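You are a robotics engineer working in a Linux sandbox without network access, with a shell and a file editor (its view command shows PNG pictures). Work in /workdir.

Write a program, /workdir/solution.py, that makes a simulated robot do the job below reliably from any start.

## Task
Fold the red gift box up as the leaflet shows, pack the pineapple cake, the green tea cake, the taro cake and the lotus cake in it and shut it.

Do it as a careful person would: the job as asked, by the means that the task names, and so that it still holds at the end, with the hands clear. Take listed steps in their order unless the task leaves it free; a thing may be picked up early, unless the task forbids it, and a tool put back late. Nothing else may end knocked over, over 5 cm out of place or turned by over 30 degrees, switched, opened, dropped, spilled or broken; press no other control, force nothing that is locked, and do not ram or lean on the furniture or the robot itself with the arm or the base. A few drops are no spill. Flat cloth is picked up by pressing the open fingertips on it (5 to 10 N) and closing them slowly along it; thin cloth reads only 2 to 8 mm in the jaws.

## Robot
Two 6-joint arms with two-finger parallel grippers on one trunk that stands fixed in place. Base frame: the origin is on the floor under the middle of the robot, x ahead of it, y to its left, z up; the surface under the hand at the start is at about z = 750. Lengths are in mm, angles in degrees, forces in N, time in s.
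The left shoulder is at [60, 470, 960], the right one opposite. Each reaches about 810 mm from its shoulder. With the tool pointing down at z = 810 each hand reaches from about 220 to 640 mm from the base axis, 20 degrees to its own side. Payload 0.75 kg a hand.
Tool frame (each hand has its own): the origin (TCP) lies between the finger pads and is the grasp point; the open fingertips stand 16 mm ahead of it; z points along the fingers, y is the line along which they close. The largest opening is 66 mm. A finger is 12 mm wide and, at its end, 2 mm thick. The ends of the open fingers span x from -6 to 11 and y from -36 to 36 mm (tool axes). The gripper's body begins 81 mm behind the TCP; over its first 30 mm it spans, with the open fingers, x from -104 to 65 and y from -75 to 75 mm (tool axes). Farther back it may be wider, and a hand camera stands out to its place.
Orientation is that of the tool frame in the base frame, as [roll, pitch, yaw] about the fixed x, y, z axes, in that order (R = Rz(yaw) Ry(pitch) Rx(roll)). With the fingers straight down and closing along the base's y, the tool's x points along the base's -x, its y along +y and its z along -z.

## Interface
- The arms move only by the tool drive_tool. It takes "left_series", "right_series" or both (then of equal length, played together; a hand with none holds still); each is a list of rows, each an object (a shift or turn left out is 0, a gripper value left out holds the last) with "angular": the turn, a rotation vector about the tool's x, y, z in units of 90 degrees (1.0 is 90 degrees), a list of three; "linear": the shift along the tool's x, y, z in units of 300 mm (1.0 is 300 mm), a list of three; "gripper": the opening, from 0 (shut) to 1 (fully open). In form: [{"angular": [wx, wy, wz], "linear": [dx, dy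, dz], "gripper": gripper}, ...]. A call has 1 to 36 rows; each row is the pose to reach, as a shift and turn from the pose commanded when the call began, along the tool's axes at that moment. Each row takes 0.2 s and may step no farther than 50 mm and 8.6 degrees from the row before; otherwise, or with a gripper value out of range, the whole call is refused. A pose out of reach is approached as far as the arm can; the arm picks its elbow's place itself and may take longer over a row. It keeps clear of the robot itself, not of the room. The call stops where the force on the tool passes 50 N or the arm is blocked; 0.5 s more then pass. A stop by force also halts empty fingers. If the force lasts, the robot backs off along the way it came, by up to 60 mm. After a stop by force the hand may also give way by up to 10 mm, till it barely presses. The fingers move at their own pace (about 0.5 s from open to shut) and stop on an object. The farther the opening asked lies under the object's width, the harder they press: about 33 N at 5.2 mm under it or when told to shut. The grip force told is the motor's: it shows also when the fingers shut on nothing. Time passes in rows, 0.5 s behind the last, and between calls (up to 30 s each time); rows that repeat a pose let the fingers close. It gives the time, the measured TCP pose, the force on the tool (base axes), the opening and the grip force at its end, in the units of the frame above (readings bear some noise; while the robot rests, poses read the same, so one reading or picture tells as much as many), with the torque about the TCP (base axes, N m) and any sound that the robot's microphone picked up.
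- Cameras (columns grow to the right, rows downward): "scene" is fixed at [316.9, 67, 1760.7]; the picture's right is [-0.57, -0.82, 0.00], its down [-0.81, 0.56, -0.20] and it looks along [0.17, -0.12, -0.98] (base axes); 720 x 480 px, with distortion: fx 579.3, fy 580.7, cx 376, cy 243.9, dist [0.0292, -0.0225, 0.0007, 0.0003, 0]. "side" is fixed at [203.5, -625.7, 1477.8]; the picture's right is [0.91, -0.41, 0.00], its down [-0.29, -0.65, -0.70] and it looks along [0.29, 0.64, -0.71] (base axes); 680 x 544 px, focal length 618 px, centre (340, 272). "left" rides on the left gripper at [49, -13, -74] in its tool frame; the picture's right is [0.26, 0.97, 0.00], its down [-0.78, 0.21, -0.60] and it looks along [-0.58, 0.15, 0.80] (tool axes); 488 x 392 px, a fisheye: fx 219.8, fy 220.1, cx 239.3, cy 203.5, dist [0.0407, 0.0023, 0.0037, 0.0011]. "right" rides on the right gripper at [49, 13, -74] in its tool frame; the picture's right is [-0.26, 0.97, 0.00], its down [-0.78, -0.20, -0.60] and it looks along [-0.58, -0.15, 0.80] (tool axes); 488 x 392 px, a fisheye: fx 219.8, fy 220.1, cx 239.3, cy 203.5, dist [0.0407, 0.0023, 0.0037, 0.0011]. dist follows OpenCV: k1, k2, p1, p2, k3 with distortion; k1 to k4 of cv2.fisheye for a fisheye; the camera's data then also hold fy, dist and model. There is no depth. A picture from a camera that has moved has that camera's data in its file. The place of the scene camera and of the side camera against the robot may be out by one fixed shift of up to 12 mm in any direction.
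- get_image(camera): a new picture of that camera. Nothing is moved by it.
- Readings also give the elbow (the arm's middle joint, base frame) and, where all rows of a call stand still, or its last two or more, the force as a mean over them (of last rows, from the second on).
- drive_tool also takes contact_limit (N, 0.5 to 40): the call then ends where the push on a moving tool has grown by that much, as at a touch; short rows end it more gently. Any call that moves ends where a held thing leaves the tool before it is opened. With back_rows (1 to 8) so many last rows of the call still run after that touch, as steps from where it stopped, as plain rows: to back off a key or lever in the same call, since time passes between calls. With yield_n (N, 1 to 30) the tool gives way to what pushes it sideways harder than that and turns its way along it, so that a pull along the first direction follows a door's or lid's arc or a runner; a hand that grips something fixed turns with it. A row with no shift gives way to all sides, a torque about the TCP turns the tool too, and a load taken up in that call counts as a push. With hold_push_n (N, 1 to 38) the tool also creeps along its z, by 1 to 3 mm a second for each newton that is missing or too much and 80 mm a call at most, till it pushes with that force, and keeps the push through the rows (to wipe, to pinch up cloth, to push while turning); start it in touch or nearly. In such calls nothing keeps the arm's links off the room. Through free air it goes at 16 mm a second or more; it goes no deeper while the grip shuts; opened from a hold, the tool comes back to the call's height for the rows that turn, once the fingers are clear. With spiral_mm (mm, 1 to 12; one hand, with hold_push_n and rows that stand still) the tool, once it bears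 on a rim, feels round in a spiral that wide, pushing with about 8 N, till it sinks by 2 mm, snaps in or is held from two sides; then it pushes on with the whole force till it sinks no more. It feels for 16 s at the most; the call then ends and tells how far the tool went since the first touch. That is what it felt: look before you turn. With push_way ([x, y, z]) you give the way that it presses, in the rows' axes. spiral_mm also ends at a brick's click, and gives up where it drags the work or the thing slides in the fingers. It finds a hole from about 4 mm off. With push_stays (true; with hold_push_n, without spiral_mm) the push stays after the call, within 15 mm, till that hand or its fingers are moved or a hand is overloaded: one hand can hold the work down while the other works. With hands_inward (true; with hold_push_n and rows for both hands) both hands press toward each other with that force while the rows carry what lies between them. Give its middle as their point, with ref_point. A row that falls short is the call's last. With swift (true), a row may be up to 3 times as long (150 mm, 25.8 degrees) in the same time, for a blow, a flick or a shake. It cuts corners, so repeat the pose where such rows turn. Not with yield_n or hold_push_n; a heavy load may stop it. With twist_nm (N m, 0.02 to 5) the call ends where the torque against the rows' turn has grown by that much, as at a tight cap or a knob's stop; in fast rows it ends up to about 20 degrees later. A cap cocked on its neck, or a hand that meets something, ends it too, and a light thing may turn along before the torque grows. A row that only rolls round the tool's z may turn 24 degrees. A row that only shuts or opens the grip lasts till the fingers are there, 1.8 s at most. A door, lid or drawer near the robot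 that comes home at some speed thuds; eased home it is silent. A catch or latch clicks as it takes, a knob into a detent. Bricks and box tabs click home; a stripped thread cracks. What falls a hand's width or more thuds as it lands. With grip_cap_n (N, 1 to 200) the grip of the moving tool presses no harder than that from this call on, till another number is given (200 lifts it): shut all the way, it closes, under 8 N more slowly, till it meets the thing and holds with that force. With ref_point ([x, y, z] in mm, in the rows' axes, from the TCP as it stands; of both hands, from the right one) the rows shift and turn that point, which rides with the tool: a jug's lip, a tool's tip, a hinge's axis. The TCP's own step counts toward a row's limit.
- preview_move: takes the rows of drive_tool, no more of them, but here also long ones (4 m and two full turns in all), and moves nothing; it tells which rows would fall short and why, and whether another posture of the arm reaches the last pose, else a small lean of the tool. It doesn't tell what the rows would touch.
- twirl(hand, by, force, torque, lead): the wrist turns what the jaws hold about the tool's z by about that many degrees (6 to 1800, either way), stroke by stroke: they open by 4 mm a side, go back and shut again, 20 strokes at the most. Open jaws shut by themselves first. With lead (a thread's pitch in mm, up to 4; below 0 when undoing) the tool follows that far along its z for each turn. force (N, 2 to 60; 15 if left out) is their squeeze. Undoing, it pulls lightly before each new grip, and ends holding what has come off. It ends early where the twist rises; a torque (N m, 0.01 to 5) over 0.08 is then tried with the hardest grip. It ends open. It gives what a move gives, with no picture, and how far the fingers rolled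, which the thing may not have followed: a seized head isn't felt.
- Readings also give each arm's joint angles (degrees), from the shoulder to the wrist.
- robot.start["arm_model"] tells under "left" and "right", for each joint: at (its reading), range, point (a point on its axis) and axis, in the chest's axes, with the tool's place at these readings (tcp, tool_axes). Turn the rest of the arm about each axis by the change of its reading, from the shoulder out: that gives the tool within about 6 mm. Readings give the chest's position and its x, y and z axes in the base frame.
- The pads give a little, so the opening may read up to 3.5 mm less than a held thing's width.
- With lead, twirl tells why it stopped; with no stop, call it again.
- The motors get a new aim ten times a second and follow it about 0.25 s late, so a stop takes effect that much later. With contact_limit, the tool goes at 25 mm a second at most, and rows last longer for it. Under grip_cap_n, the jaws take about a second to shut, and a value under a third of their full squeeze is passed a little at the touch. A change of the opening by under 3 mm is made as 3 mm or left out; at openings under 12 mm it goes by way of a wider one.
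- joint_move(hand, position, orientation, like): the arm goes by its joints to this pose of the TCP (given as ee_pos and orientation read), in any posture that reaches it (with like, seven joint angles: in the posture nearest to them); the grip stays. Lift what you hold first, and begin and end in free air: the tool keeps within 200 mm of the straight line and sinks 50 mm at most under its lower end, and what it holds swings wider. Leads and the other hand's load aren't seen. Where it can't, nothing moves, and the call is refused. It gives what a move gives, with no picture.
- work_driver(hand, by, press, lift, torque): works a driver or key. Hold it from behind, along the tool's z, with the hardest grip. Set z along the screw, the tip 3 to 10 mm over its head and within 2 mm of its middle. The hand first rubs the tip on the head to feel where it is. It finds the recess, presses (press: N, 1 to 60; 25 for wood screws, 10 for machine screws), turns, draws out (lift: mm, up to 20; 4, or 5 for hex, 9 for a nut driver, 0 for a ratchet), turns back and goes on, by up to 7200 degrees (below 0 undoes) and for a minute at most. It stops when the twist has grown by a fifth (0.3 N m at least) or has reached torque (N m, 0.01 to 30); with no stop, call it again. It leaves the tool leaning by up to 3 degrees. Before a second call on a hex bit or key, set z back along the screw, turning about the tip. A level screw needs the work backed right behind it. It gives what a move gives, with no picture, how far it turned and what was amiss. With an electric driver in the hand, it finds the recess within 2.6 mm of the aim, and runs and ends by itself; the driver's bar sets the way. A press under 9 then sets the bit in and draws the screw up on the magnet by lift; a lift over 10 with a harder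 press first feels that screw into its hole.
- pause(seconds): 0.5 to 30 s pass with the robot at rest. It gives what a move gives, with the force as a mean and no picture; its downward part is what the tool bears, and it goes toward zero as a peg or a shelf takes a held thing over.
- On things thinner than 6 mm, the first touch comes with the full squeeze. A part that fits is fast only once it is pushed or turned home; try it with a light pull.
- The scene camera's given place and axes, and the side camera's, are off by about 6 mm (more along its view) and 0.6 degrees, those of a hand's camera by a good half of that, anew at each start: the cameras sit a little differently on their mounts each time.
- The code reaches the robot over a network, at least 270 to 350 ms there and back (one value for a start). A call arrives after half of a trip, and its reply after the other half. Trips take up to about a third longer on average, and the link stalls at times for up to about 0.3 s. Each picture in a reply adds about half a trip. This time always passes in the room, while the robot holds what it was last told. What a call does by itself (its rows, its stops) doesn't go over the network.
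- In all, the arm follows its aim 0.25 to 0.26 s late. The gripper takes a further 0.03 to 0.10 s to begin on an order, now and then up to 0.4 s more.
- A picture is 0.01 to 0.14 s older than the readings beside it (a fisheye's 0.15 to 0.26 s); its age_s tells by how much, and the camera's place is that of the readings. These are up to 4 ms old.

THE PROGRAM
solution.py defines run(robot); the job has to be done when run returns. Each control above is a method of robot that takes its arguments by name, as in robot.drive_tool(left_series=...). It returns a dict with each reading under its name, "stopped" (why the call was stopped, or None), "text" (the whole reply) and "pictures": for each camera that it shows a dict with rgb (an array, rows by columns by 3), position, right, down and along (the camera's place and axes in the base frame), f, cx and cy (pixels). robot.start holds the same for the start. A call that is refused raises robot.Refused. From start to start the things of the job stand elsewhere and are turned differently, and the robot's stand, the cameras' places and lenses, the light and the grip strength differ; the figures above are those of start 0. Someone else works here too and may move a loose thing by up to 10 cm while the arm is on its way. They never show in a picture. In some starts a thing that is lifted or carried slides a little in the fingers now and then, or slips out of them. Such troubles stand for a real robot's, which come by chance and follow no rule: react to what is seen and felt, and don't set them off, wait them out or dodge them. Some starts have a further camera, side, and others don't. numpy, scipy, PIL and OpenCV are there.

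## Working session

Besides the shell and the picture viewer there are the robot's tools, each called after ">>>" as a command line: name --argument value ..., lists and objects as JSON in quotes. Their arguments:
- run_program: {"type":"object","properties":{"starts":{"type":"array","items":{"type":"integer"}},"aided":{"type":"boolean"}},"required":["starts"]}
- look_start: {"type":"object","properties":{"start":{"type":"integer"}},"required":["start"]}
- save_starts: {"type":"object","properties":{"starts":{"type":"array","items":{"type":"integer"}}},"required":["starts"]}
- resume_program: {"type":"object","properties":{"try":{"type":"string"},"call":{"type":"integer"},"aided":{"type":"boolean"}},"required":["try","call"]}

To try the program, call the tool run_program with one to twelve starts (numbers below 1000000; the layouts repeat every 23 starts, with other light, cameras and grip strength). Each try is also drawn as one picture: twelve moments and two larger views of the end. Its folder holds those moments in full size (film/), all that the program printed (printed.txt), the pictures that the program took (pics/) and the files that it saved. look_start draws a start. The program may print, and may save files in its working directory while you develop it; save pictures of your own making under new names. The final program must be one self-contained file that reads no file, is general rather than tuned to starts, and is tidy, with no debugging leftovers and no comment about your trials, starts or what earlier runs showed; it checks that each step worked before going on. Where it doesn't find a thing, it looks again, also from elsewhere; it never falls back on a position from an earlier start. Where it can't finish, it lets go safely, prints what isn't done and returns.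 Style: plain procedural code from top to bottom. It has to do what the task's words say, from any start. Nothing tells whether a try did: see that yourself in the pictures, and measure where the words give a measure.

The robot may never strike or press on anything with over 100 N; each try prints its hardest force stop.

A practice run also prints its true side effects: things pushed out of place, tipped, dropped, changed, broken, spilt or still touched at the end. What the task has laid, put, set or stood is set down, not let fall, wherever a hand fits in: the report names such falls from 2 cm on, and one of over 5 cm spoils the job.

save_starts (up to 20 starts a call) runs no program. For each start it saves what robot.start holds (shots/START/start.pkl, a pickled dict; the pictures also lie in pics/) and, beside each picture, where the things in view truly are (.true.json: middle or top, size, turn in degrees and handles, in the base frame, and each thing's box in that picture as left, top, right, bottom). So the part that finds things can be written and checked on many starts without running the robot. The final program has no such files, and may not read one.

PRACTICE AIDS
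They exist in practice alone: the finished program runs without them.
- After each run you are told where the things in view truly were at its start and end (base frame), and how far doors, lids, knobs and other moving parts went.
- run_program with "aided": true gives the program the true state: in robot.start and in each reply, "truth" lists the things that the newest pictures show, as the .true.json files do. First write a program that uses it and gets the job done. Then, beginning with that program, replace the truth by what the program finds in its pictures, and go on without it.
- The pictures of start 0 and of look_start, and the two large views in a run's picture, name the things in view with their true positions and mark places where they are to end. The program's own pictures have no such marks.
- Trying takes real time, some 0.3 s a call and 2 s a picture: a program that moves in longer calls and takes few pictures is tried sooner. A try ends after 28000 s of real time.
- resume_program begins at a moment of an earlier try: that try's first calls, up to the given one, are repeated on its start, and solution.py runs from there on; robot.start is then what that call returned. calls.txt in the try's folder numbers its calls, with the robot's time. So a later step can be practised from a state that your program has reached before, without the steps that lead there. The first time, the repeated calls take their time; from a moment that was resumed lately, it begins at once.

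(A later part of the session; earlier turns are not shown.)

```bash
cd /workdir/dev; wc -l k.py b.py m.py c.py v.py t.py s.py p.py l.py z.py dbg.py e12.py; cat mk.sh; cat e12.py; cat r.sh
```

```text
  119 k.py
  123 b.py
  201 m.py
  136 c.py
  104 v.py
  167 t.py
  315 s.py
  211 p.py
  107 l.py
  224 z.py
  101 dbg.py
    2 e12.py
 1810 total
#!/bin/bash
cd /workdir/dev; cat k.py b.py m.py c.py v.py t.py $(ls -U s.py p.py l.py z.py 2>/dev/null) dbg.py $1 > ../solution.py; python3 -m py_compile ../solution.py
def main(robot):
    real_run(Counted(robot))
#!/bin/bash
# short log of one run dir: r.sh 081_start2 [width]
cat /workdir/runs/$1/log.txt | grep -v "^look\|near\|CHECKP\|   ! .*stopped\|^> survey" | sed 's/^#\([0-9]*\) look:/#\1/' | awk '/^>>/{printf "%s ",$0;next}{print}' | sed 's/>> //g; s/  */ /g' | cut -c1-${2:-190} | head -90
```

>>> run_program --starts '[16,12,13,15]' --aided true

```text
start 16: the program ran to its end; ended at 1625 s after 856 calls; force stops 0; side effects: none; picture: runs/087_start16/film.png
truly, at the start (base frame, mm): red gift box middle [389.0, 74.0, 755.0], turned -69.0 degrees; pineapple cake middle [522.0, 362.0, 764.0], turned -121.0 degrees; red gift box inside top [393.0, 75.0, 756.0], turned -69.0 degrees; green tea cake middle [572.0, 295.0, 764.0], turned 176.0 degrees; taro cake middle [611.0, -94.0, 764.0], turned 42.0 degrees; lotus cake middle [655.0, -180.0, 764.0], turned 140.0 degrees; red gift box left back ear middle [424.0, 204.0, 755.0], turned to 0.0 degrees (shut 90.0, open 0.0); red gift box left inner wall middle [326.0, 236.0, 755.0], turned to 0.0 degrees (shut 90.0, open 0.0); red gift box left wall top middle [337.0, 209.0, 755.0], turned to 0.0 degrees (shut 90.0, open 0.0); red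 gift box left outer wall middle [347.0, 181.0, 755.0], turned to -0.0 degrees (shut 90.0, open 0.0); red gift box left lid wing middle [504.0, 221.0, 755.0], turned to 0.0 degrees (shut 90.0, open 0.0); red gift box left front ear middle [276.0, 146.0, 755.0], turned to -0.0 degrees (shut 90.0, open 0.0); red gift box back wall middle [464.0, 103.0, 755.0], turned to -0.0 degrees (shut 90.0, open 0.0); red gift box lid middle [538.0, 131.0, 755.0], turned to -0.0 degrees (shut 90.0, open 0.0); red gift box front wall middle [314.0, 45.0, 755.0], turned to 0.0 degrees (shut 90.0, open 0.0); red gift box tuck flap middle [608.0, 159.0, 755.0], turned to -0.0 degrees (shut 90.0, open 0.0)
truly, at the end (base frame, mm): red gift box middle [399.0, -111.0, 755.0], turned 77.0 degrees; taro cake middle [418.0, -132.0, 767.0], turned 77.0 degrees; red gift box left lid wing middle [382.0, -187.0, 827.0], turned to 87.5 degrees (shut 90.0, open 0.0); red gift box left wall top middle [380.0, -194.0, 808.0], turned to 93.5 degrees (shut 90.0, open 0.0); red gift box tuck flap middle [448.0, -122.0, 876.0], turned to 37.1 degrees (shut 90.0, open 0.0); red gift box left outer wall middle [379.0, -197.0, 782.0], turned to 89.5 degrees (shut 90.0, open 0.0); red gift box lid middle [386.0, -108.0, 841.0], turned to 49.6 degrees (shut 90.0, open 0.0); red gift box front wall middle [451.0, -123.0, 781.0], turned to 90.6 degrees (shut 90.0, open 0.0); red gift box back wall middle [346.0, -99.0, 782.0], turned to 90.8 degrees (shut 90.0, open 0.0); red gift box right lid wing middle [416.0, -35.0, 827.0], turned to 87.5 degrees (shut 90.0, open 0.0)
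truly, parts that move: red gift box left back ear turns from 90 (shut) to 0 (open) degrees: 0 at the start, -35 to 160.7 on the way, 89.5 at the end; red gift box left inner wall turns from 90 (shut) to 0 (open) degrees: 0 at the start, 0 to 110.8 on the way, 85.7 at the end; red gift box left wall top turns from 90 (shut) to 0 (open) degrees: 0 at the start, 0 to 98.9 on the way, 93.5 at the end; red gift box left outer wall turns from 90 (shut) to 0 (open) degrees: -0 at the start, -0 to 90.5 on the way, 89.5 at the end; red gift box left lid wing turns from 90 (shut) to 0 (open) degrees: 0 at the start, -0.5 to 90.4 on the way, 87.5 at the end; red gift box left front ear turns from 90 (shut) to 0 (open) degrees: -0 at the start, -61.9 to 157.1 on the way, 89.5 at the end; red gift box back wall turns from 90 (shut) to 0 (open) degrees: -0 at the start, -0 to 160.4 on the way, 90.8 at the end; red gift box lid turns from 90 (shut) to 0 (open) degrees: -0 at the start, -99.3 to 87.2 on the way, 49.6 at the end

start 12: the program ran to its end; ended at 1035 s after 486 calls; force stops 0; side effects: none; picture: runs/087_start12/film.png
truly, at the start (base frame, mm): red gift box middle [402.0, 71.0, 747.0], turned -165.0 degrees; pineapple cake middle [416.0, 259.0, 757.0], turned -19.0 degrees; red gift box inside top [403.0, 67.0, 749.0], turned -165.0 degrees; green tea cake middle [322.0, 255.0, 757.0], turned -136.0 degrees; taro cake middle [494.0, -397.0, 757.0], turned 37.0 degrees; lotus cake middle [283.0, -105.0, 757.0], turned 113.0 degrees; red gift box front wall middle [381.0, 149.0, 747.0], turned to 0.0 degrees (shut 90.0, open 0.0); red gift box right back ear middle [318.0, -34.0, 747.0], turned to 0.0 degrees (shut 90.0, open 0.0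); red gift box right lid wing middle [351.0, -109.0, 747.0], turned to 0.0 degrees (shut 90.0, open 0.0); red gift box left front ear middle [485.0, 176.0, 747.0], turned to -0.0 degrees (shut 90.0, open 0.0); red gift box right front ear middle [276.0, 119.0, 747.0], turned to -0.0 degrees (shut 90.0, open 0.0); red gift box right wall top middle [262.0, 33.0, 747.0], turned to 0.0 degrees (shut 90.0, open 0.0); red gift box right inner wall middle [234.0, 25.0, 747.0], turned to 0.0 degrees (shut 90.0, open 0.0); red gift box right outer wall middle [291.0, 41.0, 747.0], turned to -0.0 degrees (shut 90.0, open 0.0); red gift box left outer wall middle [513.0, 102.0, 747.0], turned to -0.0 degrees (shut 90.0, open 0.0); red gift box back wall middle [423.0, -7.0, 747.0], turned to -0.0 degrees (shut 90.0, open 0.0)
truly, at the end (base frame, mm): red gift box middle [392.0, 9.0, 747.0], turned 89.0 degrees; pineapple cake middle [458.0, 335.0, 757.0], turned -19.0 degrees; red gift box inside top [388.0, 9.0, 749.0], turned 89.0 degrees; green tea cake middle [337.0, 334.0, 757.0], turned -135.0 degrees; taro cake middle [494.0, -397.0, 757.0], turned 37.0 degrees; lotus cake middle [340.0, -336.0, 757.0], turned 113.0 degrees; red gift box left inner wall middle [389.0, -155.0, 777.0], turned to 40.5 degrees (shut 90.0, open 0.0); red gift box right lid wing middle [298.0, 106.0, 836.0], turned to 0.5 degrees (shut 90.0, open 0.0); red gift box left wall top middle [390.0, -135.0, 756.0], turned to 0.0 degrees (shut 90.0, open 0.0); red gift box right wall top middle [393.0, 94.0, 800.0], turned to 91.3 degrees (shut 90.0, open 0.0); red gift box left lid wing middle [295.0, -86.0, 836.0], turned to 1.1 degrees (shut 90.0, open 0.0); red gift box right outer wall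 middle [393.0, 97.0, 774.0], turned to 89.4 degrees (shut 90.0, open 0.0); red gift box right front ear middle [425.0, 93.0, 773.0], turned to 89.4 degrees (shut 90.0, open 0.0); red gift box right inner wall middle [393.0, 90.0, 774.0], turned to 87.9 degrees (shut 90.0, open 0.0); red gift box left outer wall middle [390.0, -106.0, 751.0], turned to 9.1 degrees (shut 90.0, open 0.0); red gift box left front ear middle [422.0, -81.0, 773.0], turned to 78.6 degrees (shut 90.0, open 0.0)
truly, parts that move: red gift box front wall turns from 90 (shut) to 0 (open) degrees: 0 at the start, 0 to 151.4 on the way, 87.9 at the end; red gift box right back ear turns from 90 (shut) to 0 (open) degrees: 0 at the start, -33.4 to 162.1 on the way, 89.4 at the end; red gift box right lid wing turns from 90 (shut) to 0 (open) degrees: 0 at the start, 0 to 1.2 on the way, 0.5 at the end; red gift box left front ear turns from 90 (shut) to 0 (open) degrees: -0 at the start, -40.1 to 153.9 on the way, 78.6 at the end; red gift box right front ear turns from 90 (shut) to 0 (open) degrees: -0 at the start, -40.1 to 154.7 on the way, 89.4 at the end; red gift box right wall top turns from 90 (shut) to 0 (open) degrees: 0 at the start, 0 to 94.4 on the way, 91.3 at the end; red gift box right inner wall turns from 90 (shut) to 0 (open) degrees: 0 at the start, 0 to 137 on the way, 87.9 at the end; red gift box right outer wall turns from 90 (shut) to 0 (open) degrees: -0 at the start, -0 to 90.6 on the way, 89.4 at the end

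start 13: the program ran to its end; ended at 1004 s after 463 calls; force stops 0; side effects: none; picture: runs/087_start13/film.png
truly, at the start (base frame, mm): red gift box middle [399.0, -41.0, 743.0], turned 28.0 degrees; pineapple cake middle [561.0, 215.0, 753.0], turned -177.0 degrees; red gift box inside top [397.0, -38.0, 745.0], turned 28.0 degrees; green tea cake middle [367.0, 319.0, 753.0], turned -52.0 degrees; taro cake middle [366.0, -259.0, 753.0], turned -147.0 degrees; lotus cake middle [503.0, -405.0, 753.0], turned -41.0 degrees; red gift box left front ear middle [340.0, -161.0, 743.0], turned to -0.0 degrees (shut 90.0, open 0.0); red gift box front wall middle [436.0, -112.0, 743.0], turned to 0.0 degrees (shut 90.0, open 0.0); red gift box left outer wall middle [297.0, -94.0, 743.0], turned to -0.0 degrees (shut 90.0, open 0.0); red gift box lid middle [326.0, 100.0, 743.0], turned to -0.0 degrees (shut 90.0, open 0.0); red gift box tuck flap middle [291.0, 167.0, 743.0], turned to -0.0 degrees (shut 90.0, open 0.0); red gift box left wall top middle [271.0, -108.0, 743.0], turned to 0.0 degrees (shut 90.0, open 0.0); red gift box left inner wall middle [245.0, -122.0, 743.0], turned to 0.0 degrees (shut 90.0, open 0.0); red gift box right lid wing middle [410.0, 146.0, 743.0], turned to 0.0 degrees (shut 90.0, open 0.0); red gift box back wall middle [362.0, 30.0, 743.0], turned to -0.0 degrees (shut 90.0, open 0.0); red gift box left lid wing middle [240.0, 57.0, 743.0], turned to 0.0 degrees (shut 90.0, open 0.0)
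truly, at the end (base frame, mm): red gift box middle [404.0, 6.0, 743.0], turned 90.0 degrees; pineapple cake middle [341.0, 441.0, 753.0], turned -177.0 degrees; red gift box inside top [400.0, 6.0, 745.0], turned 90.0 degrees; green tea cake middle [367.0, 319.0, 753.0], turned -52.0 degrees; taro cake middle [345.0, -335.0, 753.0], turned -147.0 degrees; lotus cake middle [503.0, -405.0, 753.0], turned -41.0 degrees; red gift box left inner wall middle [403.0, -159.0, 770.0], turned to 40.2 degrees (shut 90.0, open 0.0); red gift box right lid wing middle [309.0, 103.0, 832.0], turned to 1.1 degrees (shut 90.0, open 0.0); red gift box left lid wing middle [308.0, -89.0, 832.0], turned to 1.2 degrees (shut 90.0, open 0.0); red gift box left wall top middle [404.0, -138.0, 751.0], turned to -0.8 degrees (shut 90.0, open 0.0); red gift box right wall top middle [405.0, 92.0, 796.0], turned to 91.4 degrees (shut 90.0, open 0.0); red gift box right outer wall middle [405.0, 95.0, 770.0], turned to 89.5 degrees (shut 90.0, open 0.0); red gift box right front ear middle [436.0, 91.0, 769.0], turned to 89.4 degrees (shut 90.0, open 0.0); red gift box left outer wall middle [404.0, -108.0, 747.0], turned to 7.9 degrees (shut 90.0, open 0.0); red gift box right inner wall middle [405.0, 88.0, 770.0], turned to 87.8 degrees (shut 90.0, open 0.0); red gift box right back ear middle [373.0, 92.0, 769.0], turned to 89.4 degrees (shut 90.0, open 0.0)
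truly, parts that move: red gift box left front ear turns from 90 (shut) to 0 (open) degrees: -0 at the start, -37.1 to 152.1 on the way, 77.7 at the end; red gift box front wall turns from 90 (shut) to 0 (open) degrees: 0 at the start, 0 to 150.6 on the way, 87.9 at the end; red gift box left outer wall turns from 90 (shut) to 0 (open) degrees: -0 at the start, -0 to 7.9 on the way, 7.9 at the end; red gift box lid turns from 90 (shut) to 0 (open) degrees: -0 at the start, -94.7 to 34.5 on the way, -46.5 at the end; red gift box tuck flap turns from 90 (shut) to 0 (open) degrees: -0 at the start, -1.5 to 0.8 on the way, -1.4 at the end; red gift box left wall top turns from 90 (shut) to 0 (open) degrees: 0 at the start, -1.1 to 0.4 on the way, -0.8 at the end; red gift box left inner wall turns from 90 (shut) to 0 (open) degrees: 0 at the start, 0 to 40.2 on the way, 40.2 at the end; red gift box right lid wing turns from 90 (shut) to 0 (open) degrees: 0 at the start, 0 to 1.2 on the way, 1.1 at the end

start 15: the program ran to its end; ended at 757 s after 337 calls; force stops 0; side effects: none; picture: runs/087_start15/film.png
truly, at the start (base frame, mm): red gift box middle [284.0, -51.0, 746.0], turned -125.0 degrees; pineapple cake middle [546.0, 19.0, 755.0], turned 162.0 degrees; red gift box inside top [287.0, -54.0, 747.0], turned -125.0 degrees; green tea cake middle [319.0, 355.0, 755.0], turned -17.0 degrees; taro cake middle [531.0, -360.0, 755.0], turned 35.0 degrees; lotus cake middle [359.0, -400.0, 755.0], turned 155.0 degrees; red gift box right lid wing middle [359.0, -223.0, 746.0], turned to 0.0 degrees (shut 90.0, open 0.0); red gift box tuck flap middle [475.0, -187.0, 746.0], turned to -0.0 degrees (shut 90.0, open 0.0); red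 gift box left outer wall middle [351.0, 42.0, 746.0], turned to -0.0 degrees (shut 90.0, open 0.0); red gift box left wall top middle [368.0, 67.0, 746.0], turned to 0.0 degrees (shut 90.0, open 0.0); red gift box left inner wall middle [385.0, 91.0, 746.0], turned to 0.0 degrees (shut 90.0, open 0.0); red gift box left front ear middle [282.0, 83.0, 746.0], turned to -0.0 degrees (shut 90.0, open 0.0); red gift box left back ear middle [411.0, -9.0, 746.0], turned to 0.0 degrees (shut 90.0, open 0.0); red gift box lid middle [414.0, -144.0, 746.0], turned to -0.0 degrees (shut 90.0, open 0.0); red gift box right back ear middle [286.0, -186.0, 746.0], turned to 0.0 degrees (shut 90.0, open 0.0); red gift box front wall middle [219.0, -5.0, 746.0], turned to 0.0 degrees (shut 90.0, open 0.0)
truly, at the end (base frame, mm): red gift box middle [410.0, -2.0, 746.0], turned 89.0 degrees; pineapple cake middle [458.0, 296.0, 755.0], turned -169.0 degrees; red gift box inside top [406.0, -2.0, 747.0], turned 89.0 degrees; green tea cake middle [319.0, 355.0, 755.0], turned -17.0 degrees; taro cake middle [531.0, -360.0, 755.0], turned 35.0 degrees; lotus cake middle [359.0, -400.0, 755.0], turned 155.0 degrees; red gift box right inner wall middle [413.0, 164.0, 768.0], turned to 43.8 degrees (shut 90.0, open 0.0); red gift box left inner wall middle [407.0, -176.0, 746.0], turned to 0.1 degrees (shut 90.0, open 0.0); red gift box right wall top middle [413.0, 143.0, 749.0], turned to -0.7 degrees (shut 90.0, open 0.0); red gift box left wall top middle [407.0, -147.0, 746.0], turned to -0.0 degrees (shut 90.0, open 0.0); red gift box right lid wing middle [291.0, 97.0, 815.0], turned to -0.8 degrees (shut 90.0, open 0.0); red gift box left lid wing middle [287.0, -96.0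, 816.0], turned to 1.4 degrees (shut 90.0, open 0.0); red gift box left front ear middle [447.0, -92.0, 776.0], turned to 79.7 degrees (shut 90.0, open 0.0); red gift box right front ear middle [450.0, 87.0, 776.0], turned to 79.1 degrees (shut 90.0, open 0.0); red gift box left outer wall middle [408.0, -117.0, 746.0], turned to 0.2 degrees (shut 90.0, open 0.0); red gift box right outer wall middle [412.0, 113.0, 747.0], turned to 3.2 degrees (shut 90.0, open 0.0)
truly, parts that move: red gift box right lid wing turns from 90 (shut) to 0 (open) degrees: 0 at the start, -0.8 to 6.4 on the way, -0.8 at the end; red gift box tuck flap turns from 90 (shut) to 0 (open) degrees: -0 at the start, -1.5 to 0.8 on the way, -1.4 at the end; red gift box left outer wall turns from 90 (shut) to 0 (open) degrees: -0 at the start, -0 to 0.9 on the way, 0.2 at the end; red gift box left wall top turns from 90 (shut) to 0 (open) degrees: 0 at the start, -0.1 to 0 on the way, -0 at the end; red gift box left inner wall turns from 90 (shut) to 0 (open) degrees: 0 at the start, 0 to 0.1 on the way, 0.1 at the end; red gift box left front ear turns from 90 (shut) to 0 (open) degrees: -0 at the start, -68.7 to 156 on the way, 79.7 at the end; red gift box left back ear turns from 90 (shut) to 0 (open) degrees: 0 at the start, -74.1 to 163 on the way, 83.9 at the end; red gift box lid turns from 90 (shut) to 0 (open) degrees: -0 at the start, -98.9 to 35 on the way, -49.5 at the end
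```

```bash
cd /workdir/dev; for s in 16 12 13 15; do echo "=== $s"; ./r.sh 087_start$s 170 | tail -22; done
```

```text
=== 16
#37 | box 399 -111 755 77 t0
743 bring left TROUBLE a place is out of the left hand's reach False ['bring:1135', 'go:861', 'joints_for:289']
#38 trouble: | box 399 -111 755 77 t0
#39 | box 399 -111 755 77 t0
760 bring left TROUBLE a place is out of the left hand's reach False ['bring:1135', 'go:861', 'joints_for:289']
#40 trouble: | box 399 -111 755 77 t0
#41 | box 399 -111 755 77 t0
777 bring left TROUBLE a place is out of the left hand's reach False ['bring:1135', 'go:861', 'joints_for:289']
#42 trouble: | box 399 -111 755 77 t0
#43 | box 399 -111 755 77 t0
794 bring left TROUBLE a place is out of the left hand's reach False ['bring:1135', 'go:861', 'joints_for:289']
#44 trouble: | box 399 -111 755 77 t0
#45 | box 399 -111 755 77 t0
811 bring left TROUBLE a place is out of the left hand's reach False ['bring:1135', 'go:861', 'joints_for:289']
#46 trouble: | box 399 -111 755 77 t0
#47 | box 399 -111 755 77 t0
828 bring left TROUBLE a place is out of the left hand's reach False ['bring:1135', 'go:861', 'joints_for:289']
#48 trouble: | box 399 -111 755 77 t0
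#49 | box 399 -111 755 77 t0
TROUBLE the lid's flaps don't stay folded ['shut_lid:1687', 'fold_flaps:1682']
#50 trouble: | box 399 -111 755 77 t0
Not done: shut the lid.
=== 12
182 work_front left #8 fear+=-33 fear-=-33 front=79 | box 391 63 747 -178 t0
195 work_back right #9 lid=27 | box 391 63 747 -178 t0
212 work_back right #10 back=79 bear+=-33 bear-=-33 lid=-45 | box 391 63 747 -178 t0
229 fold_ears left + 229 turn_box #11 bear-=-25 | box 405 -1 748 90 t0
246 work_ears left #12 bear+=84 fear+=79 | box 405 -1 747 90 t0
262 fold_ears right - 262 work_ears right #13 bear-=83 fear-=79 | box 406 -1 747 90 t0
278 fold_side left + 278 work_side left + #14 inner+=36 | box 406 -1 747 90 t0
293 work_side left + #15 inner+=44 outer+=34 | box 406 -1 747 90 t0
305 work_side left + ! 339 heard: click, click
#16 bear+=89 outer+=89 top+=91 | box 398 -1 747 90 t0
359 fold_side right - 359 work_side right - #17 inner-=32 | box 397 0 747 89 t0
375 work_side right - #18 inner-=37 outer-=6 | box 396 1 747 89 t0
387 work_side right - #19 | box 396 2 747 89 t0
399 work_side right - #20 outer-=8 | box 395 3 747 89 t0
411 work_side right - #21 inner-=39 | box 395 3 747 89 t0
423 work_side right - #22 | box 394 5 747 89 t0
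436 work_side right - #23 | box 393 6 747 89 t0
449 work_side right - #24 | box 392 7 747 89 t0
462 work_side right - #25 inner-=40 | box 392 9 747 89 t0
TROUBLE a side wall doesn't click in ['fold_side:1650']
#26 trouble: | box 392 9 747 89 t0
Not done: roll the right side wall in; press the side walls 
=== 13
168 work_front right #8 fear+=-32 fear-=-32 front=79 | box 347 -11 743 4 t0
181 work_back left #9 lid=26 | box 347 -11 743 4 t0
197 work_back left #10 back=79 bear+=-34 bear-=-34 lid=-45 | box 347 -11 743 4 t0
214 fold_ears left + 214 turn_box #11 bear+=-26 bear-=-36 | box 405 3 744 88 t0
228 work_ears left #12 bear+=85 bear-=-34 fear+=80 | box 405 3 743 88 t0
244 fold_ears right - 244 work_ears right #13 bear-=83 fear-=78 | box 405 3 743 88 t0
260 fold_side left + 260 work_side left + #14 inner+=13 top+=4 | box 405 3 743 88 t0
278 work_side left + #15 inner+=14 outer+=50 top+=7 | box 405 3 743 88 t0
290 work_side left + ! 320 heard: click, click
#16 bear+=89 inner+=88 outer+=89 top+=91 | box 403 2 743 88 t0
340 fold_side right - 340 work_side right - #17 inner-=34 | box 404 3 743 88 t0
355 work_side right - #18 inner-=36 | box 404 4 743 88 t0
367 work_side right - #19 | box 404 4 743 89 t0
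379 work_side right - #20 | box 404 4 743 89 t0
391 work_side right - #21 inner-=38 | box 404 5 743 89 t0
403 work_side right - #22 | box 404 5 743 89 t0
415 work_side right - #23 | box 404 6 743 89 t0
427 work_side right - #24 | box 404 6 743 90 t0
439 work_side right - #25 inner-=40 | box 404 6 743 90 t0
TROUBLE a side wall doesn't click in ['fold_side:1650']
#26 trouble: | box 404 6 743 90 t0
Not done: roll the right side wall in; press the side walls 
=== 15
54 park pineapple 72 place_blank #0 | box 284 -51 746 -125 t0
78 drag_blank #1 | box 348 17 746 -175 t0
89 raise_walls 89 work_front left #2 front=8 | box 348 18 746 -175 t0
103 work_front left #3 front=28 | box 348 19 746 -175 t0
119 work_front left #4 fear+=-33 fear-=-33 front=81 | box 350 16 746 -175 t0
132 work_back right #5 lid=26 | box 350 17 746 -175 t0
149 work_back right #6 back=80 bear+=-36 bear-=-36 lid=-44 | box 349 19 746 -175 t0
166 fold_ears left + 166 turn_box #7 bear-=-30 | box 405 -6 746 90 t0
180 work_ears left #8 bear+=86 fear+=79 | box 406 -4 746 90 t0
196 fold_ears right - 196 work_ears right #9 bear-=84 fear-=80 | box 407 -5 746 90 t0
212 fold_side left + 212 work_side left + #10 inner+=37 | box 408 -4 746 89 t0
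230 work_side left + #11 inner+=39 | box 408 -4 746 89 t0
242 work_side left + #12 | box 408 -4 746 89 t0
254 work_side left + #13 inner+=40 | box 408 -4 746 89 t0
266 work_side left + #14 outer+=2 | box 409 -4 746 89 t0
278 work_side left + #15 | box 408 -5 746 89 t0
290 work_side left + #16 inner+=42 | box 409 -4 746 89 t0
302 work_side left + #17 | box 409 -3 746 89 t0
314 work_side left + #18 | box 410 -2 746 89 t0
TROUBLE a side wall doesn't click in ['fold_side:1650']
#19 trouble: | box 410 -2 746 89 t0
Not done: roll the left side wall in; roll the right side wa
```

```bash
cd /workdir/dev; cat s.py z.py
```

```text
# ---------------------------------------------------------------- folding

def other(hand):
    return HANDS[hand == "left"]


def go(hand, T, grip=None):
    """Swing the hand through the air to a pose."""
    send({hand: swing(hand, joints_for(hand, T), grip)})


def hold(hand, u, v, tilt=25):
    """Press the card onto the table with the shut fingertips."""
    T = leaning(hand, apply(STATE["box"], [u, v, CARD + 1.5]), tilt)
    if T is None:
        raise Trouble("the box is out of reach")
    go(hand, shift(0, 0, 80) @ T, 0)
    send({hand: route(hand, [shift(0, 0, 10) @ T]) + route(hand, [T], 25) + route(hand, [T], force=-23 * UP)})


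def let_go(hand, height=80):
    send({hand: route(hand, [ARM[hand]["aim"]]) + route(hand, [shift(0, 0, height) @ ARM[hand]["aim"]])})


def step_back(hand):
    if ARM[hand]["aim"][2, 3] < STATE["box"][2, 3] + 80:
        let_go(hand)
    send({hand: swing(hand, HOME, 66)})


def crease(name, along=0.0):
    """Frame on the table under a crease of the flat blank, with x toward the flap's free edge."""
    _, axis, sense, at, _ = PANELS[name]
    return STATE["box"] @ (level(at, along, 0, np.pi * (sense > 0)) if axis else level(along, at, 0, sense * np.pi / 2))


def beside(frame, x, z, tilt, grip=0):
    """The hand, leaning away from a crease by tilt, with the inner edge of its lower fingertip at x, z."""
    T = frame @ shift(x, 0, z) @ turn(1, np.radians(tilt)) @ shift(-grip / 2, 0, 0)
    return T @ pose(axes(-UP, [0, -np.sign(frame[0, 1]), 0]), np.zeros(3))


def pry(hand, frame, length, angle):
    """Lift a flap that lies flat: a fingertip presses on its cut edge and carries that round the crease.

    The other hand, which holds the box down, leans against that push."""
    out, push, holder = frame[:3, 0], 9 + 200 / length, other(hand)
    go(hand, beside(frame, length + 3, 60, 14, 66), 66)
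    move(hand, beside(frame, length + 3, 8, 14, 66))
    settle(hand)
    move(hand, beside(frame, length + 3, -1.5, 14, 66), speed=20, force=-3 * UP)
    stops = [(length + 3 * (1 - t), -1.5, -t * push * out - 3 * UP) for t in (0.5, 1)]
    stops += [(length - 2 * t, 4.5 * t - 1.5, -push * out - 2 * UP) for t in np.linspace(0.1, 1, 7)]
    for a in np.radians(angle) * np.array([0.1, 0.2, 0.33, 0.46, 0.6, 0.74, 0.88, 1, 1]):
        c, s = np.cos(a), np.sin(a)
        stops.append((length * c, length * s, -(push - 1) * (c * out + s * UP) + 200 / length * (c * UP - s * out)))
    stops += [((length + gap) * c, (length + gap) * s, 0 * UP) for gap in (7, 15)]
    send({hand: [(command_for(hand, beside(frame, x, z, 14, 66), force), 66) for x, z, force in stops],
          holder: [(command_for(holder, ARM[holder]["aim"], -0.75 * (force @ out) * out - 24 * UP), 0) for _, _, force in stops]})


def push_over(frame, angle, length=53, tilt=30):
    """Where the shut fingertips keep a flap at an angle: under its edge at first, then on its face."""
    a, t = np.radians(angle), np.radians(tilt)
    under = np.clip((90 - tilt - angle) / 20, 0, 1)
    x, z = np.array([np.cos(a), np.sin(a)]) * (length - 9 * (1 - under)) + 3 * np.array([np.sin(a), -0.6 * np.cos(a)])
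    return beside(frame, x - 9 * under * np.sin(t) + 3 * under, z + CARD / 2 - 9 * under * np.cos(t), tilt)


def pinching(name, point, way, **folds):
    """The fingertips on either face of a panel at a point of it, having come from its edge along way."""
    T = STATE["box"] @ panel_frames({**STATE["folds"], **folds})[name] @ shift(*point, CARD / 2)
    z = T[:3, :2] @ way
    x = np.cross(T[:3, 2], z)
    return pose(axes(z, -x * np.sign(x[0])), T[:3, 3])


def press_back_wall(hand, angle):
    """Work the back wall up and over to an angle, with the lid as its lever."""
    def at(back, slope):
        return pinching("lid", (0, 183), (0, -1), back=back, lid=slope - back)

    back = STATE["folds"]["back"]
    slope = back + STATE["folds"]["lid"]
    T = at(back, max(slope, 38))
    go(hand, shift(0, 0, 60) @ T @ shift(0, 0, -125), 66)
    move(hand, T @ shift(0, 0, -110), T)
    move(hand, grip=0)
    path = [(back, max(slope, 38))] + [step for step in ((45, 55), (70, 55), (120, 48), (170, 62)) if back < step[0]]
    angles = np.linspace(back, angle, 2 + int((angle - back) / 8))
    rows = []
    for a in angles:
        push = np.interp(a, [0, 60, 140, 170], [2, 7, 8, 13]) * (np.cos(np.radians(a)) * UP - np.sin(np.radians(a)) * STATE["box"][:3, 1])
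        rows.append((command_for(hand, at(a, np.interp(a, *zip(*path))), push), 0))
    send({hand: rows + rows[-1:]})
    move(hand, *[at(a, np.interp(a, [90, 170], [40, 62])) for a in np.linspace(angle, 90, 8)])
    move(hand, grip=66)
    move(hand, ARM[hand]["aim"] @ shift(0, 0, -110))


def press_front_wall(hand, angle):
    """Push the front wall, which is off the table already, up and over to an angle."""
    frame = crease("front", 28 * np.sign(STATE["box"][0, 0]))
    start = STATE["folds"]["front"] - 3
    T = push_over(frame, start)
    go(hand, shift(*(20 * frame[:3, 0] + 60 * UP)) @ T, 0)
    move(hand, shift(*(15 * frame[:3, 0])) @ T)
    rows = []
    for a in np.linspace(start, angle, 2 + int((angle - start) / 8)):
        push = np.interp(a, [30, 140, 170], [2, 4, 9]) * (np.cos(np.radians(a)) * UP - np.sin(np.radians(a)) * frame[:3, 0])
        rows.append((command_for(hand, push_over(frame, a), push), 0))
    send({hand: rows + rows[-1:]})
    move(hand, *[push_over(frame, a) for a in np.linspace(angle, 70, 8)])
    let_go(hand)


def turn_box(goal):
    """Take the box by its front wall, drawing that upright, and slide it round on the table to a pose."""
    start = STATE["box"] @ shift(0, -34 * np.cos(np.radians(STATE["folds"]["front"])), 0)
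    angle = untwist(inv(start) @ goal)[5]
    path = [shift(*(t * (goal - start)[:3, 3])) @ start @ turn(2, t * angle) for t in np.linspace(0, 1, 13)]
    choices = []
    for hand, u, slant, flip in itertools.product(HANDS, (0, -30, 30), (0, -0.25, 0.25, -0.5, 0.5), (1, -1)):
        grasp = pose(axes([slant, 0.035, -1], [flip, 0, 0]), [u, -54.7, 21.5])
        if all(reachable(hand, T @ grasp @ shift(0, 0, z)) for T in path for z in (3, -70)):
            wrist = max(abs(joints_for(hand, T @ grasp)[5]) for T in path)
            choices.append((abs(u) / 60 + abs(slant) + wrist, hand, grasp))
    if not choices:
        raise Trouble("the box can't be turned from here")
    hand, grasp = min(choices, key=FIRST)[1:]
    go(hand, start @ grasp @ shift(0, 0, -70), 36)
    move(hand, start @ grasp)
    move(hand, grip=0)
    slide_box(hand, grasp, path)
    release(hand)


def fold_ear(hand, name):
    """Sweep an ear of a standing wall inward with the fingertips, far enough that it stays square."""
    s, end = -PANELS[name][2], 1 if name[0] == "b" else -1
    toward = -STATE["box"][0, :3]

    def at(angle, radius=38):
        F = panel_frames({**STATE["folds"], name: angle})[name]
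        p = apply(F, [s * (85 + radius), end * 69, -np.interp(angle, [0, 90], [8, 4])])
        lean = [-s * np.interp(angle, [30, 130], [0.8, 0.5]), end * np.interp(angle, [70, 150], [0, 0.35]), -1]
        return tool([p[0], p[1], 14], lean, toward), STATE["box"][:3, :3] @ F[:3, 2]

    start = STATE["folds"][name] - 25
    go(hand, at(start, 65)[0] @ shift(0, 0, -90), 0)
    move(hand, at(start, 65)[0], at(start)[0])
    rows = []
    for angle in np.linspace(start, 152, 24):
        T, push = at(angle)
        rows.append((command_for(hand, T, 2 * push), 0))
    send({hand: rows})
    move(hand, at(140)[0], at(120)[0], at(100)[0], shift(0, 0, 70) @ at(90)[0])
    STATE["folds"][name] = 88


def roll(hand, n, keys):
    """Lead the inner fingertip over the inner wall: fold angles, place on it, tilt, opening and forces."""
    s = -PANELS["outer" + n][2]
    frame = crease("outer" + n, 20)
    rows = []
    for A, B in zip(keys, keys[1:]):
        for outer, top, inner, radius, off, tilt, grip, push, drag in np.linspace(A, B, 7)[1:]:
            F = panel_frames({**FLAT, "outer" + n: outer, "top" + n: top, "inner" + n: inner})["inner" + n]
            x, _, z = apply(inv(frame) @ STATE["box"] @ F, [s * (148 + radius), 0, -off])
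            rows.append((command_for(hand, beside(frame, x, z, tilt, -grip), (STATE["box"] @ F)[:3, :3] @ [s * drag, 0, push]), grip))
    send({hand: rows})


def raise_side(hand, n):
    """Get the shut fingertips well under a side's lifted end, and push the side up against the ears."""
    frame = crease("outer" + n, 20)
    go(hand, beside(frame, 125, 80, 45), 0)
    move(hand, beside(frame, 125, 18, 45))
    keys = 2 * [[STATE["folds"][name + n] for name in ("outer", "top", "inner")] + [45, 6, 45, 0, 0, 0]]
    roll(hand, n, keys + [[8, 6, 44, 26, 2, 45, 0, 2, 0], [45, 10, 46, 24, 2, 35, 0, 2, 0], [92, 12, 55, 28, 2, 20, 0, 2, 0],
                          [92, 15, 70, 32, 2, 20, 0, 2, 0], [40, 8, 30, 32, 8, 35, 0, 0, 0]])
    move(hand, ARM[hand]["aim"] @ shift(0, 0, -50))


def roll_side(hand, n):
    """One finger rolls a side's inner wall over the ears while the other scoops its outer wall upright; then they squeeze."""
    outer = STATE["folds"]["outer" + n]
    go(hand, beside(crease("outer" + n, 20), 135, 80, 45), 44)
    roll(hand, n, [[outer, 0, 90 - outer, 45, 65, 45, 44, 0, 0], [outer, 0, 90 - outer, 20, 35, 45, 44, 0, 0],
                   [outer, 0, 90 - outer, 20, 2, 45, 44, 0, 0], [75, 5, 55, 12, 2, 45, 44, 2, 0], [88, 12, 62, 22, 2, 45, 44, 2, 1],
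                   [90, 15, 80, 32, 2, 30, 42, 2, 1], [90, 20, 110, 40, 1, 10, 40, 2, 0], [90, 40, 120, 40, 0, 5, 24, 2, 2],
                   [90, 55, 120, 40, 0, 0, 12, 0, 2]])
    move(hand, grip=0)
    if not 6 < STATE["reply"][hand + "_grip_width"] < 24:
        raise Trouble("the side wall isn't in the fingers")
    STATE["folds"].update({name + n: 90 for name in ("outer", "top", "inner", "fear", "bear")})


def tip_side(hand, n, grasp, angle, press):
    """Tip the jaws that squeeze a side wall: inward they draw its inner wall down, outward they lift it."""
    corner, a = crease("outer" + n) @ shift(0, 0, 54), np.radians(angle)
    T = corner @ turn(1, -a) @ shift(-22 * np.sin(a), 0, 0) @ inv(corner) @ STATE["box"] @ grasp
    if reachable(hand, T):
        move(hand, T, speed=25, force=-press * UP)


def way_round(hand, grasp, press):
    """Poses by which the hand can slide the box round till the other hand reaches a pose on it."""
    start, side, path = STATE["box"], SIDE[hand], []
    for angle in np.radians(range(0, 170, 8)):
        T = shift(min(1, angle) * (max(365, STATE["bench"][0, 3] - 30) - start[0, 3]), 0, 0) @ start @ turn(2, -side * angle)
        aside = next((y for y in range(0, 200, 5) if reachable(hand, shift(3, side * (y - 3), 3) @ T @ grasp)), 200)
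        path.append(shift(0, side * aside, 0) @ T)
        if reachable(other(hand), shift(12, 12 * side, -6) @ path[-1] @ press):
            return path
    raise Trouble("the side wall can't be turned to the other hand")


def slide_box(hand, grasp, path):
    move(hand, *[shift(0, 0, 1) @ T @ grasp for T in path], speed=90)
    settle(hand, 2)
    STATE["box"] = path[-1]


def press_fold(hand, n, grasp):
    """Turn the squeezed side wall toward the other arm, which lays its fingers on the wall's top and presses it home."""
    press = pose(axes([-0.79 * SIDE[hand], 0.43, -0.43], -UP), [82 * SIDE[hand], -37, 67]) @ shift(0, 0, 10)
    presser, path = other(hand), way_round(hand, grasp, press)
    slide_box(hand, grasp, path)
    tip_side(hand, n, grasp, 13, 6)
    T = STATE["box"] @ press
    aside = shift(0, 60 * SIDE[presser], 10) @ T @ shift(0, 0, -25)
    go(presser, aside, 0)
    move(presser, shift(0, 0, 10) @ T)
    settle(presser)
    for squeeze, push in ((14, 15), (10, 28), (6, 38), (14, 38), (4, 38)):
        if not STATE["heard"]:
            move(presser, T, speed=25, force=-push * UP)
            move(hand, force=-6 * UP, grip_cap_n=squeeze)
    if STATE["heard"]:
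        move(hand, grip=24)
        move(presser, force=-30 * UP)
    move(presser, T)
    move(presser, shift(0, 0, 10) @ T, aside)
    send({presser: swing(presser, HOME, 66)})
    tip_side(hand, n, grasp, 0, 0)
    move(hand, grip=0, grip_cap_n=16)
    slide_box(hand, grasp, path[::-1])


def latch_side(hand, n):
    """Rock the squeezed side wall till its tabs stand over their slots and click in; where that fails, press them in."""
    grasp = inv(STATE["box"]) @ ARM[hand]["aim"]
    grasp[::2, 3] = 85 * SIDE[hand], (tip_pose(hand) - STATE["box"])[2, 3]
    for angle, press in ((8, 10), (-3, 0), (8, 14), (14, 15), (19, 16), (23, 16)):
        if not STATE["heard"]:
            tip_side(hand, n, grasp, angle, press)
    if STATE["heard"]:
        move(hand, grip=40)
    tip_side(hand, n, grasp, 0, 0)
    if not STATE["heard"]:
        step_back(other(hand))
        press_fold(hand, n, grasp)
    if not STATE["heard"]:
        hold(other(hand), -38 * SIDE[hand], -18, 20)
    release(hand, 60)
    step_back(other(hand))


def press_tops():
    """Press the tops of both side walls home."""
    poses = {hand: leaning(hand, apply(STATE["box"], [82 * SIDE[hand], 0, 57]), 15) for hand in HANDS}
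    send({hand: swing(hand, joints_for(hand, shift(0, 0, 25) @ T), 0) for hand, T in poses.items()})
    for hand in HANDS:
        settle(hand)
    send({hand: route(hand, [T], 30) + route(hand, [T], force=-12 * UP) + 3 * route(hand, [T], force=-26 * UP)[-1:] for hand, T in poses.items()})
    send({hand: route(hand, [T]) + route(hand, [shift(0, 0, 40) @ T]) for hand, T in poses.items()})


def bring(hand, goal):
    """Take the finished tray by the side wall next to the hand, and slide it to a pose."""
    grasp = pose(axes(-UP, [0, 1, 0]), [85 * SIDE[hand], 0, 32])
    go(hand, STATE["box"] @ grasp @ shift(0, 0, -60), 34)
    move(hand, STATE["box"] @ grasp)
    move(hand, grip=0)
    move(hand, shift(0, 0, 1) @ goal @ grasp, speed=70)
    settle(hand, 2)
    release(hand, 34)
    STATE["box"] = goal


def hold_ears(hand, n):
    """Draw the front and back walls upright with a fingertip on the slope of an ear of each, and hold the box so."""
    def at(share, angle):
        goal = {"front": angle + 1, "back": angle - 1, "fear" + n: 90, "bear" + n: 90}
        frames = panel_frames({name: now + share * (goal.get(name, now) - now) for name, now in STATE["folds"].items()})
        a, b = (apply(frames[ear + n], [122 * SIDE[hand], v, CARD / 2]) for ear, v in (("fear", -96), ("bear", 96)))
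        T = tool((a + b) / 2, np.cross(b - a, [1, 0, -0.18 * SIDE[hand]]), np.cross(UP, b - a) * SIDE[hand])
        return T, min(np.linalg.norm(b - a) - 4, 66)

    T, grip = at(0, 90)
    go(hand, shift(0, 0, 50) @ T, grip)
    move(hand, shift(0, 0, 6) @ T)
    settle(hand)
    rows = route(hand, [T], 20, force=-8 * UP)
    stops = [at(share, 97) for share in np.r_[np.linspace(0, 1, 9), 1, 1]] + [at(1, 93)]
    send({hand: rows + [(command_for(hand, T, -13 * UP), grip) for T, grip in stops]})
    STATE["folds"].update(front=87, back=87)


def release(hand, grip=30):
    move(hand, grip=grip)
    move(hand, ARM[hand]["aim"] @ shift(0, 0, -65), grip_cap_n=200)


# ---------------------------------------------------------------- the job

def attempt(step, *args):
    """Do a step; where it goes wrong, let go and say so."""
    try:
        step(*args)
        return True
    except (Trouble, STATE["robot"].Refused) as why:
        print("%s: %s" % (step.__name__, why))
        recover()
        return False


def find_blank():
    for _ in range(3):
        STATE["box"] = max((search_blank(snap(name), 750) for name in STATE["fixed"]), key=FIRST)[1]
        STATE.update(views=[], places=[])
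        good = survey()
        if min(good[hand] for hand in HANDS) >= 4:
            return
    raise Trouble("the flat box isn't found")


def clear_bench():
    """Choose the place to work at, and set the cakes that lie in the way aside."""
    find_table(find_cakes(TINTS))
    x = next(x for x in range(int(np.clip((STATE["box"] @ MIDDLE)[0, 3] - 25, 362, 405)), 600, 5) if on_table((x, 0), 65))
    lid = np.sign(STATE["box"][1, 1])
    STATE["bench"] = level(x, -30 * lid, STATE["box"][2, 3], np.pi * (lid < 0))
    for _ in range(10):
        names = [name for name, (top, _) in STATE["cakes"].items() if in_the_way(top[:2, 3])]
        if not names:
            return
        name = min(names, key=lambda name: STATE["cakes"][name][0][0, 3])
        if not attempt(park, name):
            find_cakes([name])
    raise Trouble("the cakes can't be moved out of the way")


def away(goal):
    """How far the box is from a pose."""
    return np.linalg.norm(untwist(inv(goal) @ STATE["box"]) * [1, 1, 1, 200, 200, 200])


def place_blank():
    """Drag the blank to the bench; where the fingertips slip on it, push it by its edge."""
    step, fallback = drag_blank, push_blank
    look()
    for _ in range(16):
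        before = STATE["box"]
        if away(STATE["bench"]) < 34:
            return
        done = attempt(step, STATE["bench"])
        expected = away(before)
        look()
        if not done or away(before) < 0.35 * expected:
            step, fallback = fallback, step
    raise Trouble("the flat box doesn't slide into place")


def work_front(hand, s):
    hold(other(hand), 28 * s, 30, 40)
    if STATE["folds"]["front"] < 15:
        pry(hand, crease("front", 28 * s), 53, 65)
        let_go(hand, 40)
    else:
        press_front_wall(hand, 165)
    let_go(other(hand))


def work_back(hand, s):
    if STATE["folds"]["back"] + STATE["folds"]["lid"] < 17:
        hold(other(hand), 0, -12, 15)
        pry(hand, crease("lid"), 151, 70)
        let_go(hand, 40)
    else:
        hold(other(hand), 40 * s, -14, 15)
        press_back_wall(hand, 172)
    let_go(other(hand))


def raise_walls():
    s = np.sign(STATE["box"][1, 1])
    behind, before = HANDS[::int(s)]
    for _ in range(5):
        attempt(work_front, before, s)
        look("front", "fear+", "fear-")
        if STATE["folds"]["front"] > 65:
            break
    else:
        raise Trouble("the front wall doesn't stay up")
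    for _ in range(5):
        attempt(work_back, behind, s)
        look("back lid", "tuck", "bear+", "bear-")
        if STATE["folds"]["back"] > 62:
            break
    else:
        raise Trouble("the back wall doesn't stay up")


def face_box():
    """See that the box stands between the arms with its lid toward the robot."""
    goal = level(max(407, STATE["bench"][0, 3]), 0, STATE["box"][2, 3], np.pi / 2)
    for limit in (17, 22, 26, 30):
        if away(goal) < limit:
            return
        attempt(turn_box, goal)
        look()
    raise Trouble("the box doesn't turn")


def work_ears(hand, names):
    hold(other(hand), -32 * SIDE[hand], 0)
    for name in names:
        fold_ear(hand, name)
    let_go(other(hand))


def fold_ears(hand, n):
    for _ in range(4):
        names = [name for name in ("fear" + n, "bear" + n) if STATE["folds"][name] < 70]
        if not names:
            return
        face_box()
        attempt(work_ears, hand, names)
        look("front", "back", *names)
    raise Trouble("the ears don't stay in")


def work_side(hand, n):
    holder, far = other(hand), "+-"[n == "+"]
    angles = [STATE["folds"][name + n] for name in ("outer", "top", "inner")]
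    if angles[0] < 25:
        hold(holder, -32 * SIDE[hand], 0)
        if sum(angles) < 12:
            pry(hand, crease("inner" + n) @ shift(-3, 0, 0), 54.2, 76)
            let_go(hand, 40)
        else:
            raise_side(hand, n)
        let_go(holder)
    elif STATE["folds"]["outer" + far] > 80:
        hold(holder, -38 * SIDE[hand], -18, 20)
        roll_side(hand, n)
        step_back(holder)
        latch_side(hand, n)
    else:
        hold_ears(holder, far)
        roll_side(hand, n)
        latch_side(hand, n)


def fold_side(hand, n):
    names = [name + n for name in ("outer", "top", "inner", "fear", "bear")]
    for _ in range(9):
        face_box()
        STATE["heard"] = []
        attempt(work_side, hand, n)
        if not STATE["heard"]:
            STATE["folds"]["top" + n] = min(35, STATE["folds"]["top" + n])
        look("outer%s inner%s" % (n, n), "front", "back")
        if STATE["heard"] and STATE["folds"]["outer" + n] > 80:
            STATE["folds"].update(dict.fromkeys(names, 90))
            STATE["loose"] -= set(names)
            return
    raise Trouble("a side wall doesn't click in")


def pack_cakes():
    look()
    names = sorted(TINTS, key=lambda name: STATE["cakes"][name][0][1, 3])
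    for name, (u, v) in zip(names, ((-30, -17), (-30, 25), (30, -17), (30, 25))):
        for _ in range(4):
            if attempt(pack, name, u, v):
                break
            find_cakes([name])
        else:
            raise Trouble("the %s cake isn't packed" % name)
        look()


def fold_flaps():
    goal = level(max(430, STATE["bench"][0, 3]), 25, STATE["box"][2, 3], np.pi / 2)
    for _ in range(10):
        folds = STATE["folds"]
        wings = [(hand, name) for hand, name in zip(HANDS, ("wing+", "wing-")) if folds[name] < 72]
        if away(goal) > 25:
            attempt(bring, "left", goal)
            look()
        elif wings and folds["tuck"] < 25:
            attempt(work_wing, *wings[0])
            look("lid", wings[0][1])
        elif folds["tuck"] < 35:
            attempt(work_tuck)
            look("lid tuck")
        else:
            return
    raise Trouble("the lid's flaps don't stay folded")


def shut_lid():
    for _ in range(4):
        fold_flaps()
        pressed = attempt(work_lid)
        look("lid tuck")
        if pressed and STATE["folds"]["lid"] > 78:
            return
    raise Trouble("the lid doesn't stay shut")


def run(robot):
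    job = [("find the flat box", find_blank), ("find the cakes and make room", clear_bench), ("bring the flat box to hand", place_blank),
           ("raise the front and back walls", raise_walls),
           ("turn the left ears in", fold_ears, "left", "+"), ("turn the right ears in", fold_ears, "right", "-"),
           ("roll the left side wall in", fold_side, "left", "+"), ("roll the right side wall in", fold_side, "right", "-"),
           ("press the side walls home", press_tops), ("pack the cakes", pack_cakes), ("shut the lid", shut_lid)]
    begin(robot)
    while job and attempt(*job[0][1:]):
        job.pop(0)
    if job:
        print("Not done: %s." % "; ".join(map(FIRST, job)))
    else:
        print("The box is folded, packed and shut.")
```

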